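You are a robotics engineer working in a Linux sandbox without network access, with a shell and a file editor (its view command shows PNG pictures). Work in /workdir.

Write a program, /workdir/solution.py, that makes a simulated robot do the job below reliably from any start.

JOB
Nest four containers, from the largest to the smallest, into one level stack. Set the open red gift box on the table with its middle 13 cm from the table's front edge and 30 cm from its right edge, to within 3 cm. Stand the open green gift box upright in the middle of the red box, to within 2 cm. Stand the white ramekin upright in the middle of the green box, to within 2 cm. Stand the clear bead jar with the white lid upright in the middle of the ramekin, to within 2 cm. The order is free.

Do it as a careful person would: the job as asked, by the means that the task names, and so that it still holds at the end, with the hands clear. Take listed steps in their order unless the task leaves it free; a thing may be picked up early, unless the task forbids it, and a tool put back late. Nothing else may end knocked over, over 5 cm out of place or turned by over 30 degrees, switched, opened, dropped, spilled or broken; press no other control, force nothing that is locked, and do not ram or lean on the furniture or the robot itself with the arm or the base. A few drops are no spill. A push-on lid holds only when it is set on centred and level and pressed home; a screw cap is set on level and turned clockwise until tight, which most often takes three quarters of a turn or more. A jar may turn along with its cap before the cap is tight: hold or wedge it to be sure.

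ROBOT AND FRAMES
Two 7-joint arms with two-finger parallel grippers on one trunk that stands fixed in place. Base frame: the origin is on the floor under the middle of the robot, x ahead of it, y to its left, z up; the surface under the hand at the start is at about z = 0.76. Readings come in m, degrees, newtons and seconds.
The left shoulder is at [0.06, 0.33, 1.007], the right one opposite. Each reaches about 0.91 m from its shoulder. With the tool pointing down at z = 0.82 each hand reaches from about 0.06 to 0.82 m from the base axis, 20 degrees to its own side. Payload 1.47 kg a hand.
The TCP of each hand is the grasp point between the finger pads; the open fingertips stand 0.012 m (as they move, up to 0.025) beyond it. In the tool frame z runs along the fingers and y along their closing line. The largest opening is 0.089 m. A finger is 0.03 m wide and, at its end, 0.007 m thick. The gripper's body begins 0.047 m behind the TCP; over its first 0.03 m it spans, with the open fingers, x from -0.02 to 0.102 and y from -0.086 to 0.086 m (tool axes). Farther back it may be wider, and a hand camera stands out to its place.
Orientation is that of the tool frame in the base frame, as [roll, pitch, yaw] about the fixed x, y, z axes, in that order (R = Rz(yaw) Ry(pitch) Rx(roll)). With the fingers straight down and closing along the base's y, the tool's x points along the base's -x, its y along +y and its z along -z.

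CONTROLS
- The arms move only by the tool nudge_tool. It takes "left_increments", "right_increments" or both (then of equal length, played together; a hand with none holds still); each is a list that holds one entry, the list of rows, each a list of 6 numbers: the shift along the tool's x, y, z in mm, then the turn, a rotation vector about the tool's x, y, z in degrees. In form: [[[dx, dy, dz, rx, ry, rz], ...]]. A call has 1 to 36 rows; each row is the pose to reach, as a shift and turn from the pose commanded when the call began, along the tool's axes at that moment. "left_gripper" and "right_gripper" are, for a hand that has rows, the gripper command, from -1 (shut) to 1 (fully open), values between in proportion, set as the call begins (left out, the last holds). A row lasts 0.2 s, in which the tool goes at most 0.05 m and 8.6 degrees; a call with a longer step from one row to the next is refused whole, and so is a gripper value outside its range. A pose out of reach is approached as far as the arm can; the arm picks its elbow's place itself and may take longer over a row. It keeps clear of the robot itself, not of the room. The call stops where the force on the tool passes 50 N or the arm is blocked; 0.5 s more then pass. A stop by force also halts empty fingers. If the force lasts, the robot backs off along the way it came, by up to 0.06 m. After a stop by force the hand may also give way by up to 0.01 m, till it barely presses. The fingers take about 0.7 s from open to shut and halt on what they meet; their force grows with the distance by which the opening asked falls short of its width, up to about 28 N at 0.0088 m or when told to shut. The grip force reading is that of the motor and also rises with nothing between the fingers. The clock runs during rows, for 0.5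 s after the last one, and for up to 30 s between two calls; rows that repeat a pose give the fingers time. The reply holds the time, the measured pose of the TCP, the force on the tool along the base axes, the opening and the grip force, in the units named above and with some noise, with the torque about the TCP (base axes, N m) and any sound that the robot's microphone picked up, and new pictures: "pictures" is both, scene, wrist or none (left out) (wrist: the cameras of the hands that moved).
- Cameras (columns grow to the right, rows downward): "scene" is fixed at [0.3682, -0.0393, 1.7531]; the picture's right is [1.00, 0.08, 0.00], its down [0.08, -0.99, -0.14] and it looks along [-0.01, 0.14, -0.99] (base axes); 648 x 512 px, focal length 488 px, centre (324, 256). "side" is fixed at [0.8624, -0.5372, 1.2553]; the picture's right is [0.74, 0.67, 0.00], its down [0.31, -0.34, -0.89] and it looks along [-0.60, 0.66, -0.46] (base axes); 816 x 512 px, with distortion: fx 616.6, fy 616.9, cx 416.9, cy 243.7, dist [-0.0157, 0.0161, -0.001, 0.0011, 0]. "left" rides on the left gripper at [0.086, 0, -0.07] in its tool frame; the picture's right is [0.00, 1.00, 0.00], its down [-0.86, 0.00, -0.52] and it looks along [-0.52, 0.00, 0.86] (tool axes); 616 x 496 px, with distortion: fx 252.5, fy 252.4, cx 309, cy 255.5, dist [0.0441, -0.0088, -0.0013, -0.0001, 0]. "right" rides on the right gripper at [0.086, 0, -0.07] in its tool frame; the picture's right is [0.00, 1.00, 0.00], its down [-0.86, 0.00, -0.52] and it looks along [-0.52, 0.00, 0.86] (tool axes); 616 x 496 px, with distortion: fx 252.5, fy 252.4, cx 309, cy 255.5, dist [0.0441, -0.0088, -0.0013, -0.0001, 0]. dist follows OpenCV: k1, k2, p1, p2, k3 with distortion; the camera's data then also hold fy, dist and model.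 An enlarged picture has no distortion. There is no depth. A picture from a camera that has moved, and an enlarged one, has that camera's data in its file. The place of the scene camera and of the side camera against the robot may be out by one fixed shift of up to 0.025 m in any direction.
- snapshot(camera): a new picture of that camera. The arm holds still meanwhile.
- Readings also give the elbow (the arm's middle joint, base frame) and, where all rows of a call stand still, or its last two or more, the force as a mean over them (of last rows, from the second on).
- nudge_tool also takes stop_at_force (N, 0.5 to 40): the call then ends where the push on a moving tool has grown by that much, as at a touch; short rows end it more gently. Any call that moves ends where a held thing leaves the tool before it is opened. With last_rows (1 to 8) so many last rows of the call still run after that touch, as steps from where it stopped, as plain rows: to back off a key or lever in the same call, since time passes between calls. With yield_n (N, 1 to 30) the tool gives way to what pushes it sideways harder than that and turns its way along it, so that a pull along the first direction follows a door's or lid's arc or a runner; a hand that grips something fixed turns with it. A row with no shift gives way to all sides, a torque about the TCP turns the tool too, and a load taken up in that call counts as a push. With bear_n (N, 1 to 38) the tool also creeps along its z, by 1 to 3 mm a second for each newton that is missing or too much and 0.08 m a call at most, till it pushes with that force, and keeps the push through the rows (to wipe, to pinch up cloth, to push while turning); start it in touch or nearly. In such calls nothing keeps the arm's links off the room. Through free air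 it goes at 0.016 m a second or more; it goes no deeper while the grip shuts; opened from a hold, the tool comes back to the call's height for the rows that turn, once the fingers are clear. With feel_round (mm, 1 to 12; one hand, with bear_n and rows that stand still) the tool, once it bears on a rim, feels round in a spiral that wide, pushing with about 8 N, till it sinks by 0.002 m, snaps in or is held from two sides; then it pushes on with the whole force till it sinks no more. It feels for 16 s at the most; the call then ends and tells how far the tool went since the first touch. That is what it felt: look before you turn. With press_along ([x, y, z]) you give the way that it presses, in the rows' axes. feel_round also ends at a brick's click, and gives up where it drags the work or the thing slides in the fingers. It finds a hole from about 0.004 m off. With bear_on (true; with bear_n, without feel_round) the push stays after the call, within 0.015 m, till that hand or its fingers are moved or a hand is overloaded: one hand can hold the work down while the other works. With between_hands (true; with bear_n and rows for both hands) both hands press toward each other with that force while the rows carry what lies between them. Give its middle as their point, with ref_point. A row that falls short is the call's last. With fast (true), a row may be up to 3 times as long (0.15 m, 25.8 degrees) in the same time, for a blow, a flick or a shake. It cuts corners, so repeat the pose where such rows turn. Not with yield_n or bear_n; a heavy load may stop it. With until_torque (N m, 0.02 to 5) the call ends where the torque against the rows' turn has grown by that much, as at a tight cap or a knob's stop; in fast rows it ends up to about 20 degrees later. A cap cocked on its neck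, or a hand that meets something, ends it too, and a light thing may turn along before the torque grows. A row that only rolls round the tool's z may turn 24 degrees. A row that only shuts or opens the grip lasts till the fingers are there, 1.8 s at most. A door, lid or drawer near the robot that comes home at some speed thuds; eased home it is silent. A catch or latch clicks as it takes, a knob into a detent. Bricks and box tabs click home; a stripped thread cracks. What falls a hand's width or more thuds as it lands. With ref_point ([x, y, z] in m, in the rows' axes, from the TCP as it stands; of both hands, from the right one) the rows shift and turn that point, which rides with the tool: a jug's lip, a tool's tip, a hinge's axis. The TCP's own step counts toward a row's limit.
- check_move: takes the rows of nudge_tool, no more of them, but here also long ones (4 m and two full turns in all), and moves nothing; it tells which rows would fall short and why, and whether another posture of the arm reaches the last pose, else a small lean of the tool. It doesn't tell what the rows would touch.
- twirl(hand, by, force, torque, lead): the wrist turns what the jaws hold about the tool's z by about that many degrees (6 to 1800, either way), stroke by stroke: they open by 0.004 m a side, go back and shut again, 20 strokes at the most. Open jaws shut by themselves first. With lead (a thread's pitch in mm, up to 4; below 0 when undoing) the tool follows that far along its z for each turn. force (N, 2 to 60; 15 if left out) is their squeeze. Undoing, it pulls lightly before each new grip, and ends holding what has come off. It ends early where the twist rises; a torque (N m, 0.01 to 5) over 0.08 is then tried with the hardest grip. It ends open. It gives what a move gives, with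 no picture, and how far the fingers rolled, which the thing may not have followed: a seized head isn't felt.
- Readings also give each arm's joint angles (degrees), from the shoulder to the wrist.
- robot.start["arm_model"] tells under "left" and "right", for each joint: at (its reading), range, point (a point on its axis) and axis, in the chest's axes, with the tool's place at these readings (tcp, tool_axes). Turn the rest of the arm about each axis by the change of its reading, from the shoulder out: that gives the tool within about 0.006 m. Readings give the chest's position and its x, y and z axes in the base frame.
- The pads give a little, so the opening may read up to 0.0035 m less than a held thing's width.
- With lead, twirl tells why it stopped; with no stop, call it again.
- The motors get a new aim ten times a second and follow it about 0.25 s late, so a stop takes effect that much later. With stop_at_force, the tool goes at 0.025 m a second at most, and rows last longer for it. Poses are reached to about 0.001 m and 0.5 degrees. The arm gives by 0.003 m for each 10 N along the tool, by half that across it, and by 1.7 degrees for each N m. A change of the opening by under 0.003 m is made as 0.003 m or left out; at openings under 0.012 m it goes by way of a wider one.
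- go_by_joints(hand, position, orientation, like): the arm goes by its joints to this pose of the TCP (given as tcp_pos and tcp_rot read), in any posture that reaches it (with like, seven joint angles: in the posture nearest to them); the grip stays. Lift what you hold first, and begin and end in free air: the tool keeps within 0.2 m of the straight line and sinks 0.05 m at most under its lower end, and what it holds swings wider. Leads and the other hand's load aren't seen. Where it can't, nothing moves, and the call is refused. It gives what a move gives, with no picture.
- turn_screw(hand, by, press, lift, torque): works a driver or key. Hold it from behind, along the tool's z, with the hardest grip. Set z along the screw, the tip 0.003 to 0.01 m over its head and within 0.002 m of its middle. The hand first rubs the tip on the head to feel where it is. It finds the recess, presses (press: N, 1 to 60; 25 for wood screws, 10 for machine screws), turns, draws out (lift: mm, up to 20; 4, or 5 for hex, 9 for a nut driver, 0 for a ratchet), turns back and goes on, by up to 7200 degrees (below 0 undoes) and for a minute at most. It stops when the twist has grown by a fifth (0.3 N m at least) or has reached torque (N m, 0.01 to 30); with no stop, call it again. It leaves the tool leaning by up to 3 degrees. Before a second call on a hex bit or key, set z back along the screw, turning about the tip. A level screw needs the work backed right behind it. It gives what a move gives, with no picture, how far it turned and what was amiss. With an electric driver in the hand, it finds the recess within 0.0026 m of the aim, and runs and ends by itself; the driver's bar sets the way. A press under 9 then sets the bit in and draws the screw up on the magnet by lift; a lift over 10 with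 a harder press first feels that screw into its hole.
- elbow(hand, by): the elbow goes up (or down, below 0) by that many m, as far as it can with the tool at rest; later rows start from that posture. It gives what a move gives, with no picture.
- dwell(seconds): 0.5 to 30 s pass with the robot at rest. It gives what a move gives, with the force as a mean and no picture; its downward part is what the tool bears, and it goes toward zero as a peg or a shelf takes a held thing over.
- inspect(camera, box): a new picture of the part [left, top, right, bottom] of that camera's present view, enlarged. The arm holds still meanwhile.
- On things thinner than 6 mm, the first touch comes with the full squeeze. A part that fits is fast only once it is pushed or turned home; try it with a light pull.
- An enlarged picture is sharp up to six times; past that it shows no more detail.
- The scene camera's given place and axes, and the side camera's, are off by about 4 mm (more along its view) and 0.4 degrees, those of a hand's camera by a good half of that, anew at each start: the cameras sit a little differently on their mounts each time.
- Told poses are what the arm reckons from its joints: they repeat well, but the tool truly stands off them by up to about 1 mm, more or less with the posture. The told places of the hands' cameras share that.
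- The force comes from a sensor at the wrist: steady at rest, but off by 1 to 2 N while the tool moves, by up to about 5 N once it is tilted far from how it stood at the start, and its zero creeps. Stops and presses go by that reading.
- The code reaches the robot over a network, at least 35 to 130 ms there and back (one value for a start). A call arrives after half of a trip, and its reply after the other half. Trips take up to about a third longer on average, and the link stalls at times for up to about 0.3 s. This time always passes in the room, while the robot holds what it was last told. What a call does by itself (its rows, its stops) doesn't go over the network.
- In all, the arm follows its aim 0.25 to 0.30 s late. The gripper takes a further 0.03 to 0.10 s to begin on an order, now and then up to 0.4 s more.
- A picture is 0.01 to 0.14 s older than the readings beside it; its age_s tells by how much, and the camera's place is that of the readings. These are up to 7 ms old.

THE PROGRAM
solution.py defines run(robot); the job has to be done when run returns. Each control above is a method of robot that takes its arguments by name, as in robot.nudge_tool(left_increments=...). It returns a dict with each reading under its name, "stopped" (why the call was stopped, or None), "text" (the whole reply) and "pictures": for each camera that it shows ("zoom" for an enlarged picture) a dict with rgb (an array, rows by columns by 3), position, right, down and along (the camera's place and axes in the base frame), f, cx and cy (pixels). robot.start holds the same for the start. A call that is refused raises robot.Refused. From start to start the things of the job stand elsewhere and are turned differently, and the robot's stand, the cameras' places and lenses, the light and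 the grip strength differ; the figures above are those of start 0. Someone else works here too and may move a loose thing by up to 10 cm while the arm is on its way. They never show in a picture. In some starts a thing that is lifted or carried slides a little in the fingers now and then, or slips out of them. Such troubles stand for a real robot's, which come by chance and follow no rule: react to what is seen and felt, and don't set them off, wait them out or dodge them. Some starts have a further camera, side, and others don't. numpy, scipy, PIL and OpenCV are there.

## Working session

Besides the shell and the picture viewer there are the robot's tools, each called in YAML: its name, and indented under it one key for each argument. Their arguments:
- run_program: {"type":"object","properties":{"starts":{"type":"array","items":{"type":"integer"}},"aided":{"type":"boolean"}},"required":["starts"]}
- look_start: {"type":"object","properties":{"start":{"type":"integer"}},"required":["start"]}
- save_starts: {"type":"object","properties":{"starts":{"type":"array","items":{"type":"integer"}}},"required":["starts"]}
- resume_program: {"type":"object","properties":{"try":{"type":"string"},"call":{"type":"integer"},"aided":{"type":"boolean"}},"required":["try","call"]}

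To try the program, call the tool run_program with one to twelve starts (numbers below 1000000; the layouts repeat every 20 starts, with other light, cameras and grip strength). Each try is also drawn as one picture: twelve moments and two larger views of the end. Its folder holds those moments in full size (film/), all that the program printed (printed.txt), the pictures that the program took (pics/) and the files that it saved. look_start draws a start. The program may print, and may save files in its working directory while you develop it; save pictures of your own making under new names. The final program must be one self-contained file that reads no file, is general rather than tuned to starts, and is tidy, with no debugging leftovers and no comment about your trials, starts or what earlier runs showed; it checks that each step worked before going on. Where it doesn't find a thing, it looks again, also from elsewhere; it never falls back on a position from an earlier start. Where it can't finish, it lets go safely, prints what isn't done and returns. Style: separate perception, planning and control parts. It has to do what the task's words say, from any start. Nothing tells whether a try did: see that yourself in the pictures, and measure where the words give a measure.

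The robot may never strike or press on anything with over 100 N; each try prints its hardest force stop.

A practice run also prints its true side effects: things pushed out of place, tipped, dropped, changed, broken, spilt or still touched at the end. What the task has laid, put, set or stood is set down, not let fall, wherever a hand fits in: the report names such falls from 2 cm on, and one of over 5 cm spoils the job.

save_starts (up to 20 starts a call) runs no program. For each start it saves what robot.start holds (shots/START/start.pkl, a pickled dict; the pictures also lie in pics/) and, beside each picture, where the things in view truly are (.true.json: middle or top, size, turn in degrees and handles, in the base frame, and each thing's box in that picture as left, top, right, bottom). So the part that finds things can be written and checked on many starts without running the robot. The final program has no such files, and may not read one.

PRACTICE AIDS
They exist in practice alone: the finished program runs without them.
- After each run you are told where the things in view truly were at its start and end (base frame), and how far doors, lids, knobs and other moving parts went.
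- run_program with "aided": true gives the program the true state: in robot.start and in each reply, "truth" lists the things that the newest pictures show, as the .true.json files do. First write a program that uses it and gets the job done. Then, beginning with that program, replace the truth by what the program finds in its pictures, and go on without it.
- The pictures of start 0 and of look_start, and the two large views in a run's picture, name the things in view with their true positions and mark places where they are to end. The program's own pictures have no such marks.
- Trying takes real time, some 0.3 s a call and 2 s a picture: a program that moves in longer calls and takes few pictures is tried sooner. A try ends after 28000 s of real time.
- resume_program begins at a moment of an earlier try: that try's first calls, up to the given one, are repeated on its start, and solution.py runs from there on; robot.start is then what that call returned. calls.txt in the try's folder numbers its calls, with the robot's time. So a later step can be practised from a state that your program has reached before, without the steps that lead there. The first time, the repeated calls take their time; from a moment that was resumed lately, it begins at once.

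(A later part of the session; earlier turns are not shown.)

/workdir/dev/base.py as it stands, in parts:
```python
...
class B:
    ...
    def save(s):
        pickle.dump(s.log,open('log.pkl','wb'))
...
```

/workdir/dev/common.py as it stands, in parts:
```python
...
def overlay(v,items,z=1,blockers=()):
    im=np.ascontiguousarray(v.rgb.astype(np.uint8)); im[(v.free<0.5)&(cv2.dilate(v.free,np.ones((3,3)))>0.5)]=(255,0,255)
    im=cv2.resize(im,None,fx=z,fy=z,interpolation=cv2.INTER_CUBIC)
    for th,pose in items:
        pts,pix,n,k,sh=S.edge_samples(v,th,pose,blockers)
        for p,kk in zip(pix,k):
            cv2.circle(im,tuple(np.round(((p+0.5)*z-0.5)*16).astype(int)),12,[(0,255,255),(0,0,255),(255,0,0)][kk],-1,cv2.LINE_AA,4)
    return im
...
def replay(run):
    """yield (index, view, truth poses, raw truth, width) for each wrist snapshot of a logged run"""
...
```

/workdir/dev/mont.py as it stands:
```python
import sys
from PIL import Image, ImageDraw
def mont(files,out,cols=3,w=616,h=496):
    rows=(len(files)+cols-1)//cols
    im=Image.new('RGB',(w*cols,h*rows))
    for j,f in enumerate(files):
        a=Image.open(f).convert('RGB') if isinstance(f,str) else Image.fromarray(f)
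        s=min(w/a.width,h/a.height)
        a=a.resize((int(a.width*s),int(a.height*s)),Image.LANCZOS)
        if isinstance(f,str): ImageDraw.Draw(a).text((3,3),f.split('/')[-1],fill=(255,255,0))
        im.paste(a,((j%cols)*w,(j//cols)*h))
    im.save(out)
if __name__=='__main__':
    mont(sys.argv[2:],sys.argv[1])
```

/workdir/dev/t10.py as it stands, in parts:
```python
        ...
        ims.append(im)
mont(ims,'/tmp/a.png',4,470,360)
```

run_program:
  starts: [10,11,12,13,14,15,16,17,18,19]
  aided: true

```text
start 10: the program ran to its end; ended at 216 s after 130 calls; force stops 0; side effects: none; picture: runs/007_start10/film.png
truly, at the start (base frame, m): gift box middle [0.294, 0.158, 0.781], turned -63.0 degrees; table front strip top [0.335, 0.55, 0.76], turned -90.0 degrees; gift box middle [0.267, 0.366, 0.786], turned -90.0 degrees; gift box top [0.294, 0.158, 0.764], turned -63.0 degrees; ramekin middle [0.446, -0.235, 0.783], turned -115.0 degrees; green parcel top [0.267, 0.366, 0.764], turned -90.0 degrees; bead jar middle [0.55, 0.012, 0.8], turned 134.0 degrees; dish top [0.446, -0.235, 0.768], turned -115.0 degrees; embossing folder lid middle [0.589, -0.154, 0.798], turned to -0.0 degrees (shut 0.0, open 115.0); press bed middle [0.59, -0.155, 0.791], slid to 0.0 (shut 0.0, open 0.21); press crank middle [0.715, -0.253, 0.884], turned to 0.0 degrees (shut 0.0, open 360.0); green card offcut middle [0.61, -0.295, 0.76], turned -19.0 degrees; bead jar lid middle [0.55, 0.012, 0.838], turned 134.0 degrees; press roller middle [0.715, -0.155, 0.817], turned to 0.0 degrees (shut 0.0, open 360.0); steel tweezers middle [0.562, 0.232, 0.764], turned 177.0 degrees; tweezer leg middle [0.571, 0.237, 0.764], turned to -0.0 degrees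 (shut 0.0, open 5.0)
truly, at the end (base frame, m): gift box middle [0.332, -0.05, 0.781], turned -90.0 degrees; table front strip top [0.335, 0.55, 0.76], turned -90.0 degrees; gift box middle [0.329, -0.05, 0.79], turned -90.0 degrees; gift box top [0.332, -0.05, 0.764], turned -90.0 degrees; ramekin middle [0.328, -0.054, 0.791], turned -115.0 degrees; green parcel top [0.329, -0.05, 0.768], turned -90.0 degrees; bead jar middle [0.327, -0.054, 0.816], turned 134.0 degrees; dish top [0.328, -0.054, 0.776], turned -115.0 degrees; gem picker pen middle [0.562, 0.29, 0.765], turned 83.0 degrees; cream card sheet middle [0.68, -0.55, 0.821], its own corners [[0.601, -0.449, 0.82], [0.611, -0.659, 0.82], [0.759, -0.651, 0.82], [0.748, -0.441, 0.82]], 100% lying open; craft mat middle [0.642, 0.55, 0.761], turned -90.0 degrees; red gift tag middle [0.667, 0.465, 0.762], turned -88.0 degrees; gold glitter word middle [0.665, 0.465, 0.763], turned -88.0 degrees; vellum backing middle [0.663, 0.466, 0.762], turned -88.0 degrees; green card offcut middle [0.61, -0.295, 0.76], turned -19.0 degrees; tweezer leg middle [0.571, 0.237, 0.764], turned to -0.0 degrees (shut 0.0, open 5.0)
truly, parts that move: embossing folder lid turns from 0 (shut) to 115 (open) degrees: -0 at the start, -0 to -0 on the way, -0 at the end; press bed slides from 0 (shut) to 210 (open) mm: 0 at the start, 0 to 0 on the way, 0 at the end; press crank turns from 0 (shut) to 360 (open) degrees: 0 at the start, 0 to 0 on the way, 0 at the end; press roller turns from 0 (shut) to 360 (open) degrees: 0 at the start, 0 to 0 on the way, 0 at the end; tweezer leg turns from 0 (shut) to 5 (open) degrees: -0 at the start, -0 to -0 on the way, -0 at the end; gold gem box lid turns from 0 (shut) to 150 (open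) degrees: -0 at the start, -0 to -0 on the way, -0 at the end; star punch lever turns from 0 (shut) to 21 (open) degrees: -0 at the start, -0 to -0 on the way, -0 at the end; hole punch lever turns from 0 (shut) to 21 (open) degrees: -0 at the start, -0 to -0 on the way, -0 at the end
Setback: the red box is not in the fingers.
Setback: the green box is not in the fingers.
All four containers are nested in their place.
time 216 cpu 16

start 11: the program ran to its end; ended at 178 s after 103 calls; force stops 0; side effects: none; picture: runs/007_start11/film.png
truly, at the start (base frame, m): gift box middle [0.394, 0.175, 0.781], turned 26.0 degrees; table front strip top [0.385, 0.55, 0.76], turned -90.0 degrees; gift box middle [0.401, 0.349, 0.786], turned -90.0 degrees; gift box top [0.394, 0.175, 0.764], turned 26.0 degrees; ramekin middle [0.431, -0.251, 0.783], turned 10.0 degrees; green parcel top [0.401, 0.349, 0.764], turned -90.0 degrees; bead jar middle [0.55, 0.022, 0.8], turned -127.0 degrees; dish top [0.431, -0.251, 0.768], turned 10.0 degrees; bead jar lid middle [0.55, 0.022, 0.838], turned -127.0 degrees; embossing folder lid middle [0.639, -0.154, 0.798], turned to -0.0 degrees (shut 0.0, open 115.0); steel tweezers middle [0.612, 0.232, 0.764], turned 177.0 degrees; tweezer leg middle [0.621, 0.237, 0.764], turned to -0.0 degrees (shut 0.0, open 5.0); press bed middle [0.64, -0.155, 0.791], slid to 0.0 (shut 0.0, open 0.21); gem picker pen middle [0.612, 0.29, 0.765], turned 83.0 degrees; press crank middle [0.765, -0.253, 0.884], turned to 0.0 degrees (shut 0.0, open 360.0); gold gem box lid middle [0.723, 0.175, 0.776], turned to -0.0 degrees (shut 0.0, open 150.0)
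truly, at the end (base frame, m): gift box middle [0.38, -0.048, 0.781], turned 0.0 degrees; table front strip top [0.385, 0.55, 0.76], turned -90.0 degrees; gift box middle [0.377, -0.048, 0.79], turned -90.0 degrees; gift box top [0.38, -0.048, 0.764], turned 0.0 degrees; ramekin middle [0.376, -0.051, 0.791], turned 11.0 degrees; green parcel top [0.377, -0.048, 0.768], turned -90.0 degrees; bead jar middle [0.376, -0.05, 0.816], turned -127.0 degrees; dish top [0.376, -0.051, 0.776], turned 11.0 degrees; gem picker pen middle [0.612, 0.29, 0.765], turned 83.0 degrees
truly, parts that move: embossing folder lid turns from 0 (shut) to 115 (open) degrees: -0 at the start, -0 to -0 on the way, -0 at the end; tweezer leg turns from 0 (shut) to 5 (open) degrees: -0 at the start, -0 to -0 on the way, -0 at the end; press bed slides from 0 (shut) to 210 (open) mm: 0 at the start, 0 to 0 on the way, 0 at the end; press crank turns from 0 (shut) to 360 (open) degrees: 0 at the start, 0 to 0 on the way, 0 at the end; gold gem box lid turns from 0 (shut) to 150 (open) degrees: -0 at the start, -0 to -0 on the way, -0 at the end; press roller turns from 0 (shut) to 360 (open) degrees: 0 at the start, 0 to 0 on the way, 0 at the end; star punch lever turns from 0 (shut) to 21 (open) degrees: -0 at the start, -0 to -0 on the way, -0 at the end
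Setback: the green box is no longer where it was.
All four containers are nested in their place.
time 178 cpu 15

start 12: the program ran to its end; ended at 179 s after 101 calls; force stops 0; side effects: none; picture: runs/007_start12/film.png
truly, at the start (base frame, m): gift box middle [0.369, 0.101, 0.781], turned 14.0 degrees; table front strip top [0.335, 0.5, 0.76], turned -90.0 degrees; gift box middle [0.385, 0.278, 0.786], turned -90.0 degrees; gift box top [0.369, 0.101, 0.764], turned 14.0 degrees; ramekin middle [0.295, -0.266, 0.783], turned 74.0 degrees; green parcel top [0.385, 0.278, 0.764], turned -90.0 degrees; bead jar middle [0.581, 0.08, 0.8], turned 180.0 degrees; dish top [0.295, -0.266, 0.768], turned 74.0 degrees; bead jar lid middle [0.581, 0.08, 0.838], turned 180.0 degrees; steel tweezers middle [0.562, 0.182, 0.764], turned 177.0 degrees; tweezer leg middle [0.571, 0.187, 0.764], turned to -0.0 degrees (shut 0.0, open 5.0); gem picker pen middle [0.562, 0.24, 0.765], turned 83.0 degrees; gold gem box lid middle [0.673, 0.125, 0.776], turned to -0.0 degrees (shut 0.0, open 150.0); gold gem box middle [0.675, 0.125, 0.768], turned -104.0 degrees; embossing folder lid middle [0.589, -0.204, 0.798], turned to -0.0 degrees (shut 0.0, open 115.0); press bed middle [0.59, -0.205, 0.791], slid to 0.0 (shut 0.0, open 0.21)
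truly, at the end (base frame, m): gift box middle [0.332, -0.099, 0.781], turned 0.0 degrees; table front strip top [0.335, 0.5, 0.76], turned -90.0 degrees; gift box middle [0.328, -0.1, 0.79], turned -90.0 degrees; gift box top [0.332, -0.099, 0.764], turned 0.0 degrees; ramekin middle [0.327, -0.103, 0.791], turned 106.0 degrees; green parcel top [0.328, -0.1, 0.768], turned -90.0 degrees; bead jar middle [0.327, -0.103, 0.816], turned -180.0 degrees; dish top [0.327, -0.103, 0.776], turned 106.0 degrees; green card offcut middle [0.61, -0.345, 0.76], turned -19.0 degrees; craft mat middle [0.642, 0.5, 0.761], turned -90.0 degrees; bead jar lid middle [0.327, -0.103, 0.854], turned -180.0 degrees; craft glue bottle middle [0.671, 0.497, 0.774], turned -57.0 degrees; cream card sheet middle [0.68, -0.6, 0.821], its own corners [[0.601, -0.499, 0.82], [0.611, -0.709, 0.82], [0.759, -0.701, 0.82], [0.748, -0.491, 0.82]], 100% lying open; rainbow gift tag middle [0.656, 0.542, 0.763], turned -83.0 degrees; gem picker pen middle [0.562, 0.24, 0.765], turned 83.0 degrees; red gift tag middle [0.667, 0.415, 0.762], turned -88.0 degrees
truly, parts that move: tweezer leg turns from 0 (shut) to 5 (open) degrees: -0 at the start, -0 to -0 on the way, -0 at the end; gold gem box lid turns from 0 (shut) to 150 (open) degrees: -0 at the start, -0 to -0 on the way, -0 at the end; embossing folder lid turns from 0 (shut) to 115 (open) degrees: -0 at the start, -0 to -0 on the way, -0 at the end; press bed slides from 0 (shut) to 210 (open) mm: 0 at the start, 0 to 0 on the way, 0 at the end; silver gem box lid turns from 0 (shut) to 150 (open) degrees: -0 at the start, -0 to -0 on the way, -0 at the end; press crank turns from 0 (shut) to 360 (open) degrees: 0 at the start, 0 to 0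 on the way, 0 at the end; press roller turns from 0 (shut) to 360 (open) degrees: 0 at the start, 0 to 0 on the way, 0 at the end; hole punch lever turns from 0 (shut) to 21 (open) degrees: -0 at the start, -0 to -0 on the way, -0 at the end
Setback: the green box is no longer where it was.
All four containers are nested in their place.
time 179 cpu 15

start 13: the program ran to its end; ended at 228 s after 134 calls; force stops 0; side effects: none; picture: runs/007_start13/film.png
truly, at the start (base frame, m): gift box middle [0.33, 0.12, 0.781], turned -90.0 degrees; table front strip top [0.335, 0.5, 0.76], turned -90.0 degrees; gift box middle [0.336, 0.321, 0.786], turned -90.0 degrees; gift box top [0.33, 0.12, 0.764], turned -90.0 degrees; ramekin middle [0.28, -0.251, 0.783], turned -145.0 degrees; green parcel top [0.336, 0.321, 0.764], turned -90.0 degrees; bead jar middle [0.634, 0.049, 0.8], turned -123.0 degrees; dish top [0.28, -0.251, 0.768], turned -145.0 degrees; embossing folder lid middle [0.589, -0.204, 0.798], turned to -0.0 degrees (shut 0.0, open 115.0); press bed middle [0.59, -0.205, 0.791], slid to 0.0 (shut 0.0, open 0.21); bead jar lid middle [0.634, 0.049, 0.838], turned -123.0 degrees; steel tweezers middle [0.562, 0.182, 0.764], turned 177.0 degrees; tweezer leg middle [0.571, 0.187, 0.764], turned to -0.0 degrees (shut 0.0, open 5.0); gem picker pen middle [0.562, 0.24, 0.765], turned 83.0 degrees; press crank middle [0.715, -0.303, 0.884], turned to 0.0 degrees (shut 0.0, open 360.0); green card offcut middle [0.61, -0.345, 0.76], turned -19.0 degrees
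truly, at the end (base frame, m): gift box middle [0.33, -0.1, 0.781], turned -90.0 degrees; table front strip top [0.335, 0.5, 0.76], turned -90.0 degrees; gift box middle [0.327, -0.101, 0.79], turned -90.0 degrees; gift box top [0.33, -0.1, 0.764], turned -90.0 degrees; ramekin middle [0.326, -0.104, 0.791], turned -102.0 degrees; green parcel top [0.327, -0.101, 0.768], turned -90.0 degrees; bead jar middle [0.327, -0.104, 0.816], turned -108.0 degrees; dish top [0.326, -0.104, 0.776], turned -102.0 degrees; green card offcut middle [0.61, -0.345, 0.76], turned -19.0 degrees; craft mat middle [0.642, 0.5, 0.761], turned -90.0 degrees; bead jar lid middle [0.327, -0.104, 0.854], turned -108.0 degrees; craft glue bottle middle [0.671, 0.497, 0.774], turned -57.0 degrees; cream card sheet middle [0.68, -0.6, 0.821], its own corners [[0.601, -0.499, 0.82], [0.611, -0.709, 0.82], [0.759, -0.701, 0.82], [0.748, -0.491, 0.82]], 100% lying open; rainbow gift tag middle [0.656, 0.542, 0.763], turned -83.0 degrees; gem picker pen middle [0.562, 0.24, 0.765], turned 83.0 degrees; red gift tag middle [0.667, 0.415, 0.762], turned -88.0 degrees
truly, parts that move: embossing folder lid turns from 0 (shut) to 115 (open) degrees: -0 at the start, -0 to -0 on the way, -0 at the end; press bed slides from 0 (shut) to 210 (open) mm: 0 at the start, 0 to 0 on the way, 0 at the end; tweezer leg turns from 0 (shut) to 5 (open) degrees: -0 at the start, -0 to -0 on the way, -0 at the end; press crank turns from 0 (shut) to 360 (open) degrees: 0 at the start, 0 to 0 on the way, 0 at the end; gold gem box lid turns from 0 (shut) to 150 (open) degrees: -0 at the start, -0 to -0 on the way, -0 at the end; press roller turns from 0 (shut) to 360 (open) degrees: 0 at the start, 0 to 0 on the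 way, 0 at the end; hole punch lever turns from 0 (shut) to 21 (open) degrees: -0 at the start, -0 to -0 on the way, -0 at the end; star punch lever turns from 0 (shut) to 21 (open) degrees: -0 at the start, -0 to -0 on the way, -0 at the end
Setback: the green box is not in the fingers.
Setback: the green box is no longer where it was.
Setback: the green box is no longer where it was.
All four containers are nested in their place.
time 228 cpu 15

start 14: the program ran to its end; ended at 173 s after 101 calls; force stops 0; side effects: none; picture: runs/007_start14/film.png
truly, at the start (base frame, m): gift box middle [0.406, 0.178, 0.781], turned 27.0 degrees; table front strip top [0.435, 0.55, 0.76], turned -90.0 degrees; gift box middle [0.397, 0.38, 0.786], turned -90.0 degrees; gift box top [0.406, 0.178, 0.764], turned 27.0 degrees; ramekin middle [0.482, -0.236, 0.783], turned 77.0 degrees; green parcel top [0.397, 0.38, 0.764], turned -90.0 degrees; bead jar middle [0.721, -0.013, 0.8], turned 138.0 degrees; dish top [0.482, -0.236, 0.768], turned 77.0 degrees; embossing folder lid middle [0.689, -0.154, 0.798], turned to -0.0 degrees (shut 0.0, open 115.0); press bed middle [0.69, -0.155, 0.791], slid to 0.0 (shut 0.0, open 0.21); bead jar lid middle [0.721, -0.013, 0.838], turned 138.0 degrees; green card offcut middle [0.71, -0.295, 0.76], turned -19.0 degrees; press crank middle [0.815, -0.253, 0.884], turned to 0.0 degrees (shut 0.0, open 360.0)
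truly, at the end (base frame, m): gift box middle [0.429, -0.051, 0.781], turned 0.0 degrees; table front strip top [0.435, 0.55, 0.76], turned -90.0 degrees; gift box middle [0.425, -0.051, 0.79], turned -90.0 degrees; gift box top [0.429, -0.051, 0.764], turned 0.0 degrees; ramekin middle [0.425, -0.055, 0.791], turned 76.0 degrees; green parcel top [0.425, -0.051, 0.768], turned -90.0 degrees; bead jar middle [0.425, -0.056, 0.816], turned 139.0 degrees; dish top [0.425, -0.055, 0.776], turned 76.0 degrees
truly, parts that move: embossing folder lid turns from 0 (shut) to 115 (open) degrees: -0 at the start, -0 to -0 on the way, -0 at the end; press bed slides from 0 (shut) to 210 (open) mm: 0 at the start, 0 to 0 on the way, 0 at the end; press crank turns from 0 (shut) to 360 (open) degrees: 0 at the start, 0 to 0 on the way, 0 at the end; tweezer leg turns from 0 (shut) to 5 (open) degrees: -0 at the start, -0 to -0 on the way, -0 at the end; gold gem box lid turns from 0 (shut) to 150 (open) degrees: -0 at the start, -0 to -0 on the way, -0 at the end; press roller turns from 0 (shut) to 360 (open) degrees: 0 at the start, 0 to 0 on the way, 0 at the end; star punch lever turns from 0 (shut) to 21 (open) degrees: -0 at the start, -0 to -0 on the way, -0 at the end; hole punch lever turns from 0 (shut) to 21 (open) degrees: -0 at the start, -0 to -0 on the way, -0 at the end
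Setback: the green box is no longer where it was.
All four containers are nested in their place.
time 173 cpu 15

start 15: the program ran to its end; ended at 159 s after 100 calls; force stops 0; side effects: none; picture: runs/007_start15/film.png
truly, at the start (base frame, m): gift box middle [0.33, 0.12, 0.781], turned -90.0 degrees; table front strip top [0.335, 0.5, 0.76], turned -90.0 degrees; gift box middle [0.289, 0.28, 0.786], turned -90.0 degrees; gift box top [0.33, 0.12, 0.764], turned -90.0 degrees; ramekin middle [0.378, -0.271, 0.783], turned 105.0 degrees; green parcel top [0.289, 0.28, 0.764], turned -90.0 degrees; bead jar middle [0.626, -0.036, 0.8], turned -68.0 degrees; dish top [0.378, -0.271, 0.768], turned 105.0 degrees; embossing folder lid middle [0.589, -0.204, 0.798], turned to -0.0 degrees (shut 0.0, open 115.0); press bed middle [0.59, -0.205, 0.791], slid to 0.0 (shut 0.0, open 0.21); bead jar lid middle [0.626, -0.036, 0.838], turned -68.0 degrees; press crank middle [0.715, -0.303, 0.884], turned to 0.0 degrees (shut 0.0, open 360.0); green card offcut middle [0.61, -0.345, 0.76], turned -19.0 degrees; steel tweezers middle [0.562, 0.182, 0.764], turned 177.0 degrees; tweezer leg middle [0.571, 0.187, 0.764], turned to -0.0 degrees (shut 0.0, open 5.0); press roller middle [0.715, -0.205, 0.817], turned to 0.0 degrees (shut 0.0, open 360.0)
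truly, at the end (base frame, m): gift box middle [0.332, -0.097, 0.781], turned -90.0 degrees; table front strip top [0.335, 0.5, 0.76], turned -90.0 degrees; gift box middle [0.328, -0.097, 0.79], turned -90.0 degrees; gift box top [0.332, -0.097, 0.764], turned -90.0 degrees; ramekin middle [0.329, -0.1, 0.791], turned 122.0 degrees; green parcel top [0.328, -0.097, 0.768], turned -90.0 degrees; bead jar middle [0.329, -0.099, 0.816], turned -83.0 degrees; dish top [0.329, -0.1, 0.776], turned 122.0 degrees; green card offcut middle [0.61, -0.345, 0.76], turned -19.0 degrees; craft mat middle [0.642, 0.5, 0.761], turned -90.0 degrees; bead jar lid middle [0.329, -0.099, 0.854], turned -83.0 degrees; cream card sheet middle [0.68, -0.6, 0.821], its own corners [[0.601, -0.499, 0.82], [0.611, -0.709, 0.82], [0.759, -0.701, 0.82], [0.748, -0.491, 0.82]], 100% lying open; gem picker pen middle [0.562, 0.24, 0.765], turned 83.0 degrees; red gift tag middle [0.667, 0.415, 0.762], turned -88.0 degrees; gold glitter word middle [0.665, 0.415, 0.763], turned -88.0 degrees; vellum backing middle [0.663, 0.416, 0.762], turned -88.0 degrees
truly, parts that move: embossing folder lid turns from 0 (shut) to 115 (open) degrees: -0 at the start, -0 to -0 on the way, -0 at the end; press bed slides from 0 (shut) to 210 (open) mm: 0 at the start, 0 to 0 on the way, 0 at the end; press crank turns from 0 (shut) to 360 (open) degrees: 0 at the start, 0 to 0 on the way, 0 at the end; tweezer leg turns from 0 (shut) to 5 (open) degrees: -0 at the start, -0 to -0 on the way, -0 at the end; press roller turns from 0 (shut) to 360 (open) degrees: 0 at the start, 0 to 0 on the way, 0 at the end; gold gem box lid turns from 0 (shut) to 150 (open) degrees: -0 at the start, -0 to -0 on the way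, -0 at the end; star punch lever turns from 0 (shut) to 21 (open) degrees: -0 at the start, -0 to -0 on the way, -0 at the end; hole punch lever turns from 0 (shut) to 21 (open) degrees: -0 at the start, -0 to -0 on the way, -0 at the end
Setback: the ramekin is no longer where it was.
All four containers are nested in their place.
time 159 cpu 14

start 16: the program ran to its end; ended at 173 s after 101 calls; force stops 0; side effects: none; picture: runs/007_start16/film.png
truly, at the start (base frame, m): gift box middle [0.38, 0.12, 0.781], turned -90.0 degrees; table front strip top [0.385, 0.5, 0.76], turned -90.0 degrees; gift box middle [0.419, 0.291, 0.786], turned -90.0 degrees; gift box top [0.38, 0.12, 0.764], turned -90.0 degrees; ramekin middle [0.324, -0.248, 0.783], turned -148.0 degrees; green parcel top [0.419, 0.291, 0.764], turned -90.0 degrees; bead jar middle [0.657, 0.047, 0.8], turned -117.0 degrees; dish top [0.324, -0.248, 0.768], turned -148.0 degrees; embossing folder lid middle [0.639, -0.204, 0.798], turned to -0.0 degrees (shut 0.0, open 115.0); bead jar lid middle [0.657, 0.047, 0.838], turned -117.0 degrees; press bed middle [0.64, -0.205, 0.791], slid to 0.0 (shut 0.0, open 0.21); steel tweezers middle [0.612, 0.182, 0.764], turned 177.0 degrees; tweezer leg middle [0.621, 0.187, 0.764], turned to -0.0 degrees (shut 0.0, open 5.0); gem picker pen middle [0.612, 0.24, 0.765], turned 83.0 degrees; green card offcut middle [0.66, -0.345, 0.76], turned -19.0 degrees; press crank middle [0.765, -0.303, 0.884], turned to 0.0 degrees (shut 0.0, open 360.0)
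truly, at the end (base frame, m): gift box middle [0.378, -0.102, 0.781], turned -89.0 degrees; table front strip top [0.385, 0.5, 0.76], turned -90.0 degrees; gift box middle [0.375, -0.103, 0.79], turned -89.0 degrees; gift box top [0.378, -0.102, 0.764], turned -89.0 degrees; ramekin middle [0.375, -0.099, 0.791], turned -164.0 degrees; green parcel top [0.375, -0.103, 0.768], turned -89.0 degrees; bead jar middle [0.375, -0.1, 0.816], turned -131.0 degrees; dish top [0.375, -0.099, 0.776], turned -164.0 degrees; bead jar lid middle [0.375, -0.1, 0.854], turned -131.0 degrees
truly, parts that move: embossing folder lid turns from 0 (shut) to 115 (open) degrees: -0 at the start, -0 to -0 on the way, -0 at the end; press bed slides from 0 (shut) to 210 (open) mm: 0 at the start, 0 to 0 on the way, 0 at the end; tweezer leg turns from 0 (shut) to 5 (open) degrees: -0 at the start, -0 to -0 on the way, -0 at the end; press crank turns from 0 (shut) to 360 (open) degrees: 0 at the start, 0 to 0 on the way, 0 at the end; gold gem box lid turns from 0 (shut) to 150 (open) degrees: -0 at the start, -0 to -0 on the way, -0 at the end; press roller turns from 0 (shut) to 360 (open) degrees: 0 at the start, 0 to 0 on the way, 0 at the end; hole punch lever turns from 0 (shut) to 21 (open) degrees: -0 at the start, -0 to -0 on the way, -0 at the end; silver gem box lid turns from 0 (shut) to 150 (open) degrees: -0 at the start, -0 to -0 on the way, -0 at the end
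Setback: the green box is no longer where it was.
All four containers are nested in their place.
time 173 cpu 13

start 17: the program ran to its end; ended at 157 s after 100 calls; force stops 0; side effects: none; picture: runs/007_start17/film.png
truly, at the start (base frame, m): gift box middle [0.342, 0.101, 0.781], turned 114.0 degrees; table front strip top [0.335, 0.5, 0.76], turned -90.0 degrees; gift box middle [0.369, 0.329, 0.786], turned -90.0 degrees; gift box top [0.342, 0.101, 0.764], turned 114.0 degrees; ramekin middle [0.313, -0.289, 0.783], turned 149.0 degrees; green parcel top [0.369, 0.329, 0.764], turned -90.0 degrees; bead jar middle [0.548, -0.054, 0.8], turned 73.0 degrees; dish top [0.313, -0.289, 0.768], turned 149.0 degrees; steel tweezers middle [0.562, 0.182, 0.764], turned 177.0 degrees; tweezer leg middle [0.571, 0.187, 0.764], turned to -0.0 degrees (shut 0.0, open 5.0); bead jar lid middle [0.548, -0.054, 0.838], turned 73.0 degrees; gem picker pen middle [0.562, 0.24, 0.765], turned 83.0 degrees; gold gem box lid middle [0.673, 0.125, 0.776], turned to -0.0 degrees (shut 0.0, open 150.0); embossing folder lid middle [0.589, -0.204, 0.798], turned to -0.0 degrees (shut 0.0, open 115.0); gold gem middle [0.675, 0.142, 0.765], turned -53.0 degrees; gold gem box middle [0.675, 0.125, 0.768], turned -104.0 degrees
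truly, at the end (base frame, m): gift box middle [0.331, -0.101, 0.781], turned 90.0 degrees; table front strip top [0.335, 0.5, 0.76], turned -90.0 degrees; gift box middle [0.328, -0.101, 0.79], turned -90.0 degrees; gift box top [0.331, -0.101, 0.764], turned 90.0 degrees; ramekin middle [0.328, -0.105, 0.791], turned 166.0 degrees; green parcel top [0.328, -0.101, 0.768], turned -90.0 degrees; bead jar middle [0.327, -0.104, 0.816], turned 58.0 degrees; dish top [0.328, -0.105, 0.776], turned 166.0 degrees; green card offcut middle [0.61, -0.345, 0.76], turned -19.0 degrees; craft mat middle [0.642, 0.5, 0.761], turned -90.0 degrees; bead jar lid middle [0.327, -0.104, 0.854], turned 58.0 degrees; craft glue bottle middle [0.671, 0.497, 0.774], turned -57.0 degrees; cream card sheet middle [0.68, -0.6, 0.821], its own corners [[0.601, -0.499, 0.82], [0.611, -0.709, 0.82], [0.759, -0.701, 0.82], [0.748, -0.491, 0.82]], 100% lying open; rainbow gift tag middle [0.656, 0.542, 0.763], turned -83.0 degrees; gem picker pen middle [0.562, 0.24, 0.765], turned 83.0 degrees; red gift tag middle [0.667, 0.415, 0.762], turned -88.0 degrees
truly, parts that move: tweezer leg turns from 0 (shut) to 5 (open) degrees: -0 at the start, -0 to -0 on the way, -0 at the end; gold gem box lid turns from 0 (shut) to 150 (open) degrees: -0 at the start, -0 to -0 on the way, -0 at the end; embossing folder lid turns from 0 (shut) to 115 (open) degrees: -0 at the start, -0 to -0 on the way, -0 at the end; press crank turns from 0 (shut) to 360 (open) degrees: 0 at the start, 0 to 0 on the way, 0 at the end; press bed slides from 0 (shut) to 210 (open) mm: 0 at the start, 0 to 0 on the way, 0 at the end; press roller turns from 0 (shut) to 360 (open) degrees: 0 at the start, 0 to 0 on the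 way, 0 at the end; star punch lever turns from 0 (shut) to 21 (open) degrees: -0 at the start, -0 to -0 on the way, -0 at the end; hole punch lever turns from 0 (shut) to 21 (open) degrees: -0 at the start, -0 to -0 on the way, -0 at the end
Setback: the red box is no longer where it was.
All four containers are nested in their place.
time 157 cpu 14

start 18: the program ran to its end; ended at 153 s after 101 calls; force stops 0; side effects: none; picture: runs/007_start18/film.png
truly, at the start (base frame, m): gift box middle [0.368, 0.07, 0.781], turned -100.0 degrees; table front strip top [0.385, 0.45, 0.76], turned -90.0 degrees; gift box middle [0.411, 0.241, 0.786], turned -90.0 degrees; gift box top [0.368, 0.07, 0.764], turned -100.0 degrees; ramekin middle [0.426, -0.306, 0.783], turned -27.0 degrees; green parcel top [0.411, 0.241, 0.764], turned -90.0 degrees; bead jar middle [0.53, -0.04, 0.8], turned 129.0 degrees; dish top [0.426, -0.306, 0.768], turned -27.0 degrees; press crank middle [0.765, -0.353, 0.884], turned to 0.0 degrees (shut 0.0, open 360.0); embossing folder lid middle [0.639, -0.254, 0.798], turned to -0.0 degrees (shut 0.0, open 115.0); press bed middle [0.64, -0.255, 0.791], slid to 0.0 (shut 0.0, open 0.21); green card offcut middle [0.66, -0.395, 0.76], turned -19.0 degrees; press roller middle [0.765, -0.255, 0.817], turned to 0.0 degrees (shut 0.0, open 360.0); bead jar lid middle [0.53, -0.04, 0.838], turned 129.0 degrees; steel tweezers middle [0.612, 0.133, 0.764], turned 177.0 degrees; tweezer leg middle [0.621, 0.137, 0.764], turned to -0.0 degrees (shut 0.0, open 5.0)
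truly, at the end (base frame, m): gift box middle [0.38, -0.149, 0.781], turned -90.0 degrees; table front strip top [0.385, 0.45, 0.76], turned -90.0 degrees; gift box middle [0.384, -0.149, 0.79], turned -90.0 degrees; gift box top [0.38, -0.149, 0.764], turned -90.0 degrees; ramekin middle [0.383, -0.145, 0.791], turned -25.0 degrees; green parcel top [0.384, -0.149, 0.768], turned -90.0 degrees; bead jar middle [0.383, -0.144, 0.816], turned 130.0 degrees; dish top [0.383, -0.145, 0.776], turned -25.0 degrees; bead jar lid middle [0.383, -0.144, 0.854], turned 130.0 degrees; green card offcut middle [0.66, -0.395, 0.76], turned -19.0 degrees
truly, parts that move: press crank turns from 0 (shut) to 360 (open) degrees: 0 at the start, 0 to 0 on the way, 0 at the end; embossing folder lid turns from 0 (shut) to 115 (open) degrees: -0 at the start, -0 to -0 on the way, -0 at the end; press bed slides from 0 (shut) to 210 (open) mm: 0 at the start, 0 to 0 on the way, 0 at the end; press roller turns from 0 (shut) to 360 (open) degrees: 0 at the start, 0 to 0 on the way, 0 at the end; tweezer leg turns from 0 (shut) to 5 (open) degrees: -0 at the start, -0 to -0 on the way, -0 at the end; gold gem box lid turns from 0 (shut) to 150 (open) degrees: -0 at the start, -0 to -0 on the way, -0 at the end
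All four containers are nested in their place.
time 153 cpu 14

start 19: the program ran to its end; ended at 154 s after 92 calls; force stops 0; side effects: none; picture: runs/007_start19/film.png
truly, at the start (base frame, m): gift box middle [0.376, 0.08, 0.781], turned 45.0 degrees; gift box middle [0.398, 0.277, 0.786], turned -90.0 degrees; gift box top [0.376, 0.08, 0.764], turned 45.0 degrees; ramekin middle [0.405, -0.316, 0.783], turned -105.0 degrees; green parcel top [0.398, 0.277, 0.764], turned -90.0 degrees; bead jar middle [0.626, -0.066, 0.8], turned -177.0 degrees; dish top [0.405, -0.316, 0.768], turned -105.0 degrees; bead jar lid middle [0.626, -0.066, 0.838], turned -177.0 degrees; steel tweezers middle [0.612, 0.132, 0.764], turned 177.0 degrees; tweezer leg middle [0.621, 0.137, 0.764], turned to -0.0 degrees (shut 0.0, open 5.0); gem picker pen middle [0.612, 0.19, 0.765], turned 83.0 degrees; embossing folder lid middle [0.639, -0.254, 0.798], turned to -0.0 degrees (shut 0.0, open 115.0); press bed middle [0.64, -0.255, 0.791], slid to 0.0 (shut 0.0, open 0.21); gold gem box lid middle [0.723, 0.075, 0.776], turned to -0.0 degrees (shut 0.0, open 150.0); gold gem box middle [0.725, 0.075, 0.768], turned -104.0 degrees; gold gem middle [0.725, 0.092, 0.765], turned -53.0 degrees
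truly, at the end (base frame, m): gift box middle [0.381, -0.149, 0.781], turned 90.0 degrees; table front strip top [0.385, 0.45, 0.76], turned -90.0 degrees; gift box middle [0.386, -0.148, 0.79], turned -90.0 degrees; gift box top [0.381, -0.149, 0.764], turned 90.0 degrees; ramekin middle [0.385, -0.152, 0.791], turned -105.0 degrees; green parcel top [0.386, -0.148, 0.768], turned -90.0 degrees; bead jar middle [0.385, -0.152, 0.816], turned -177.0 degrees; dish top [0.385, -0.152, 0.776], turned -105.0 degrees; bead jar lid middle [0.385, -0.152, 0.854], turned -177.0 degrees; green card offcut middle [0.66, -0.395, 0.76], turned -19.0 degrees
truly, parts that move: tweezer leg turns from 0 (shut) to 5 (open) degrees: -0 at the start, -0 to -0 on the way, -0 at the end; embossing folder lid turns from 0 (shut) to 115 (open) degrees: -0 at the start, -0 to -0 on the way, -0 at the end; press bed slides from 0 (shut) to 210 (open) mm: 0 at the start, 0 to 0 on the way, 0 at the end; gold gem box lid turns from 0 (shut) to 150 (open) degrees: -0 at the start, -0 to -0 on the way, -0 at the end; press roller turns from 0 (shut) to 360 (open) degrees: 0 at the start, 0 to 0 on the way, 0 at the end; press crank turns from 0 (shut) to 360 (open) degrees: 0 at the start, 0 to 0 on the way, 0 at the end; star punch lever turns from 0 (shut) to 21 (open) degrees: -0 at the start, -0 to -0 on the way, -0 at the end; hole punch lever turns from 0 (shut) to 21 (open) degrees: -0 at the start, -0 to -0 on the way, -0 at the end
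All four containers are nested in their place.
time 154 cpu 14
```

```bash
cd /workdir; python dev/summ.py 007; for r in 007_start10 007_start13; do echo == $r; grep -v "      fit" runs/$r/debug.txt | grep -B7 -A7 "not in the fingers" | cut -c1-200; done
```

```text
007_start10 stops 5 t:gre0.71 h:gre0.74 s:gre0.76 | red:34 gre:39/28/40/40 ram:44/45/45 bea:68/68/68 | the red box is not in the fingers; green l c1.85 h90 l0; the green box is not in the fingers; bead l c0.02 h0 l0
007_start11 stops 4 t:red0.77 t:gre0.71 | red:34 gre:38/37/37 ram:44/44/44 bea:68/68/69 | the green box is no longer where it was; bead l c0.02 h0 l0
007_start12 stops 4 t:gre0.73 | red:35 gre:39/39/40 ram:43/49 bea:68/68/68 | the green box is no longer where it was; bead l c0.02 h0 l0
007_start13 stops 5 t:gre0.54 | red:34 gre:39/39/40/44 ram:44/43 bea:68/68/68 | the green box is not in the fingers; the green box is no longer where it was; the green box is no longer where it was; bead l c0.06 h-0 l0
007_start14 stops 4 t:red0.74 t:gre0.75 | red:34 gre:38/38/38 ram:43/47 bea:62/62/62 | the green box is no longer where it was; bead l c0.38 h-15 l24
007_start15 stops 4 t:gre0.69 t:bea0.76 | red:35 gre:39/39/40 ram:43/43 bea:68/68/69 | the ramekin is no longer where it was; bead r c0.06 h0 l0
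007_start16 stops 4 t:red0.78 t:gre0.71 | red:34 gre:40/40/40 ram:44/44 bea:66/66/66 | the green box is no longer where it was; bead l c0.20 h0 l12
007_start17 stops 4 t:gre0.71 | red:34 gre:38/38/38 ram:43/43 bea:67/67/67 | the red box is no longer where it was; bead r c0.08 h-0 l0
007_start18 stops 5 t:red0.77 t:gre0.70 h:gre0.67 | red:34 gre:38/39/26/53/52/43/49/49 ram:43/44 bea:68/68 | bead r c0.02 h-0 l0
007_start19 stops 4 t:gre0.71 | red:34 gre:38/38/38 ram:44/43 bea:68/69/69 | bead r c0.02 h0 l0
== 007_start10
picture 15 {'camera': 'left'}
   track red box: [0.2938, 0.1578, 0.7599] yaw 27.3 tilt 0.0 TRUE [0.294, 0.158] z0.76 yaw -63.0 tilt 0
t34 left n12 g -> [0.3257, 0.0975, 0.7936] [-179.8, 0.0, -152.7] w0.0156 F[0.0, 0.0, -0.1] 
picture 17 {'camera': 'left'}
   track red box: [0.2942, 0.1584, 0.7601] yaw 27.3 tilt 0.0 TRUE [0.294, 0.158] z0.76 yaw -63.0 tilt 0
t36 left n4 g-1.0 -> [0.3256, 0.0975, 0.7938] [-179.9, 0.0, -152.7] w0.0029 F[-0.4, -0.4, -0.2] 
t37 left n3 g -> [0.3262, 0.0967, 0.8141] [-179.7, 0.0, -152.7] w0.0068 F[-0.1, 0.0, 0.0] 
SETBACK the red box is not in the fingers
t39 left n4 g-0.64 -> [0.3262, 0.0967, 0.8142] [-179.8, 0.0, -152.7] w0.016 F[-0.2, 0.2, -0.2] 
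t41 left n7 g -> [0.3256, 0.0984, 0.9799] [-179.8, 0.0, -152.7] w0.016 F[0.1, -0.4, -0.7] 
t43 left n5 g1.0 -> [0.3147, 0.1567, 0.9796] [-179.7, -0.2, 179.9] w0.0887 F[0.1, 0.0, -0.2] 
picture 23 {'camera': 'left'}
   track red box: [0.2944, 0.1574, 0.7598] yaw 27.2 tilt 0.0 TRUE [0.294, 0.158] z0.76 yaw -63.0 tilt 0
picture 24 {'camera': 'left'}
   track red box: [0.2943, 0.1574, 0.7598] yaw 27.2 tilt 0.0 TRUE [0.294, 0.158] z0.76 yaw -63.0 tilt 0
--
t86 left n3 g -> [0.3144, 0.3662, 0.8193] [-179.9, 0.4, -89.9] w0.0029 F[0.1, 0.1, -1.2] 
picture 52 {'camera': 'left'}
   held_pose green box: [0.2655, 0.3665, 0.7802] yaw 89.7 tilt 0.1 TRUE [0.266, 0.366] z0.78 yaw -90.0 tilt 0 hold [-0.1 49.  39. ]
t90 left n17 g -> [0.3465, 0.1508, 0.8195] [-179.9, 0.0, -90.3] w0.0029 F[-0.2, 0.0, 0.0] 
picture 54 {'camera': 'left'}
   held_pose green box: [0.2981, 0.1517, 0.791] yaw 89.7 tilt 0.5 TRUE [0.298, 0.167] z0.76 yaw -90.0 tilt 0 hold [-0.7 48.5 28.4]
t93 left n17 g -> [0.3582, 0.074, 0.8506] [180.0, 0.5, -90.0] w0.0 F[-0.3, 0.2, -0.2] stopped in row 8 (left hand): the held thing left the tool; the commanded p
SETBACK the green box is not in the fingers
t94 left n4 g-0.64 -> [0.3584, 0.0739, 0.8506] [180.0, 0.4, -90.0] w0.016 F[0.1, 0.2, -0.2] 
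t96 left n6 g -> [0.3577, 0.0734, 0.9801] [-179.9, 0.4, -90.0] w0.016 F[-0.1, 0.1, -0.5] 
t100 left n14 g1.0 -> [0.3301, 0.0744, 0.9801] [179.9, 0.1, -179.9] w0.0887 F[0.0, 0.3, -0.2] 
picture 59 {'camera': 'left'}
   track green box: None TRUE [0.304, 0.127] z0.76 yaw -91.0 tilt 0
   seek green box: [0.3043, 0.1266, 0.76] yaw 89.2 tilt 0.0 TRUE [0.304, 0.127] z0.76 yaw -91.0 tilt 0
t104 left n12 g1.0 -> [0.3383, 0.48, 1.0499] [179.9, -0.2, -151.7] w0.0887 F[-0.2, 0.1, -0.1] 
== 007_start13
t64 left n3 g -> [0.3846, 0.3208, 0.8196] [179.9, 0.1, -90.2] w0.0028 F[-0.6, 0.4, -0.3] 
picture 38 {'camera': 'left'}
   held_pose green box: [0.3361, 0.3213, 0.7808] yaw 89.7 tilt 0.1 TRUE [0.336, 0.321] z0.78 yaw -90.0 tilt 0 hold [-0.3 48.4 38.9]
t68 left n17 g -> [0.3787, 0.1028, 0.8187] [179.9, 0.0, -90.2] w0.0028 F[-0.4, 0.0, -0.3] 
picture 40 {'camera': 'left'}
   held_pose green box: [0.3298, 0.1029, 0.7799] yaw 89.7 tilt 0.1 TRUE [0.33, 0.103] z0.779 yaw -90.0 tilt 0 hold [ 0.  48.8 38.8]
t70 left n17 g -> [0.377, 0.0333, 0.8604] [179.8, 0.1, -90.1] w0.0 F[-0.2, 0.4, 0.3] stopped in row 8 (left hand): the held thing left the tool; the commanded p
SETBACK the green box is not in the fingers
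t72 left n4 g-0.64 -> [0.3771, 0.033, 0.8604] [179.9, 0.1, -90.2] w0.0161 F[0.0, 0.2, 0.3] 
t74 left n6 g -> [0.3772, 0.0331, 0.9802] [179.9, 0.1, -90.1] w0.0161 F[-0.2, 0.3, 0.3] 
t77 left n14 g1.0 -> [0.3486, 0.0333, 0.9794] [-179.9, -0.1, 180.0] w0.0883 F[-0.1, -0.3, 0.1] 
picture 45 {'camera': 'left'}
   track green box: [0.3298, 0.0438, 0.76] yaw 89.7 tilt 0.0 TRUE [0.33, 0.068] z0.76 yaw -90.0 tilt 0
t81 left n13 g1.0 -> [0.3374, 0.4797, 1.0514] [179.8, 0.2, -151.9] w0.0883 F[-0.6, -0.1, 0.1] 
t84 right n11 g1.0 -> [0.3469, -0.0995, 0.9794] [-179.7, -0.1, 180.0] w0.0888 F[0.0, 0.0, 0.3] 
```

```bash
cd /workdir/dev && grep -v "      fit" ../runs/007_start18/debug.txt | grep -A34 "PLAN green" | tail -n +13 | cut -c1-190; cat > show.py <<'EOF'
from common import *
from PIL import Image
ims=[]
for a in sys.argv[1:]:
  run,idx=a.split(':'); idx=[int(x) for x in idx.split(',')]
  for i,mk,T,raw,w in replay(run):
    if i in idx:
        v=mk(); im=overlay(v,[],1); cv2.putText(im,f'{run} {i}',(5,20),0,0.6,(255,255,0),2); ims.append(im)
while len(ims)%3 and len(ims)>3: ims.append(ims[0]*0)
Image.fromarray(np.vstack([np.hstack(ims[k:k+3]) for k in range(0,len(ims),3)])).save('/tmp/a.png')
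EOF
python show.py 007_start10:54 007_start18:$(grep -v "      fit" ../runs/007_start18/debug.txt | grep -B1 "held_pose green" | grep picture | awk '{print $2}' | sed -n 3,7p | paste -sd,)
```

```text
   held_pose green box: [0.4115, 0.2399, 0.7819] yaw 89.5 tilt 0.2 TRUE [0.412, 0.24] z0.781 yaw -90.0 tilt 0 hold [  0.2 -48.4  38.4]
t68 left n14 g -> [0.3503, 0.0592, 0.8185] [-179.7, -0.3, -90.3] w0.0028 F[-0.2, 0.5, 0.3] 
picture 40 {'camera': 'left'}
   held_pose green box: [0.3984, 0.0603, 0.7796] yaw 89.5 tilt 0.4 TRUE [0.399, 0.069] z0.76 yaw -90.0 tilt 0 hold [ -1.6 -47.9  39.2]
t72 left n17 g -> [0.3364, -0.152, 0.8612] [-179.3, -0.3, -89.8] w0.0028 F[-0.6, -0.1, -0.6] 
picture 42 {'camera': 'left'}
   held_pose green box: [0.3844, -0.1448, 0.8352] yaw 90.2 tilt 7.8 TRUE [0.386, -0.141] z0.802 yaw -90.0 tilt 0 hold [ -7.2 -47.7  26.5]
   track red box: [0.3796, -0.1504, 0.7601] yaw 89.7 tilt 0.0 TRUE [0.38, -0.15] z0.76 yaw -90.0 tilt 0
t73 left n3 g -> [0.3365, -0.1544, 0.8438] [-179.1, -7.9, -90.5] w0.0028 F[0.1, -1.3, 3.6] 
picture 44 {'camera': 'left'}
   held_pose green box: [0.385, -0.1472, 0.79] yaw 89.7 tilt 11.7 TRUE [0.386, -0.146] z0.776 yaw -90.0 tilt 12 hold [-14.9 -47.6  53. ]
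   track red box: [0.3791, -0.149, 0.76] yaw 89.1 tilt 0.0 TRUE [0.38, -0.149] z0.76 yaw -90.0 tilt 2
t75 left n3 g -> [0.3343, -0.1435, 0.8647] [-179.4, -19.9, -90.6] w0.0028 F[-0.5, 0.0, -0.7] 
picture 46 {'camera': 'left'}
   held_pose green box: [0.3826, -0.1477, 0.8107] yaw 89.5 tilt 0.5 TRUE [0.384, -0.141] z0.809 yaw -90.0 tilt 0 hold [-14.9 -47.8  52.5]
   track red box: [0.3793, -0.1494, 0.76] yaw 89.8 tilt 0.0 TRUE [0.38, -0.149] z0.76 yaw -90.0 tilt 0
t76 left n1 g -> [0.3349, -0.1453, 0.8686] [-178.9, -19.8, -90.8] w0.0028 F[-0.3, 0.1, -0.7] 
t77 left n14 g -> [0.3347, -0.1457, 0.8565] [-178.9, -19.8, -90.6] w0.0028 F[-0.2, -0.3, -0.8] stopped in row 5 (left hand): the force on the tool changed by as much as w
picture 49 {'camera': 'left'}
   held_pose green box: [0.3832, -0.1373, 0.8086] yaw 89.6 tilt 8.4 TRUE [0.384, -0.142] z0.798 yaw -90.0 tilt 3 hold [-24.6 -47.6  43. ]
t79 left n2 g -> [0.3343, -0.1448, 0.8691] [-178.9, -20.3, -90.6] w0.0028 F[-0.2, 0.0, -0.6] 
picture 51 {'camera': 'left'}
   held_pose green box: [0.3832, -0.1404, 0.8163] yaw 89.9 tilt 3.2 TRUE [0.384, -0.141] z0.811 yaw -90.0 tilt 2 hold [-23.  -48.   48.8]
```

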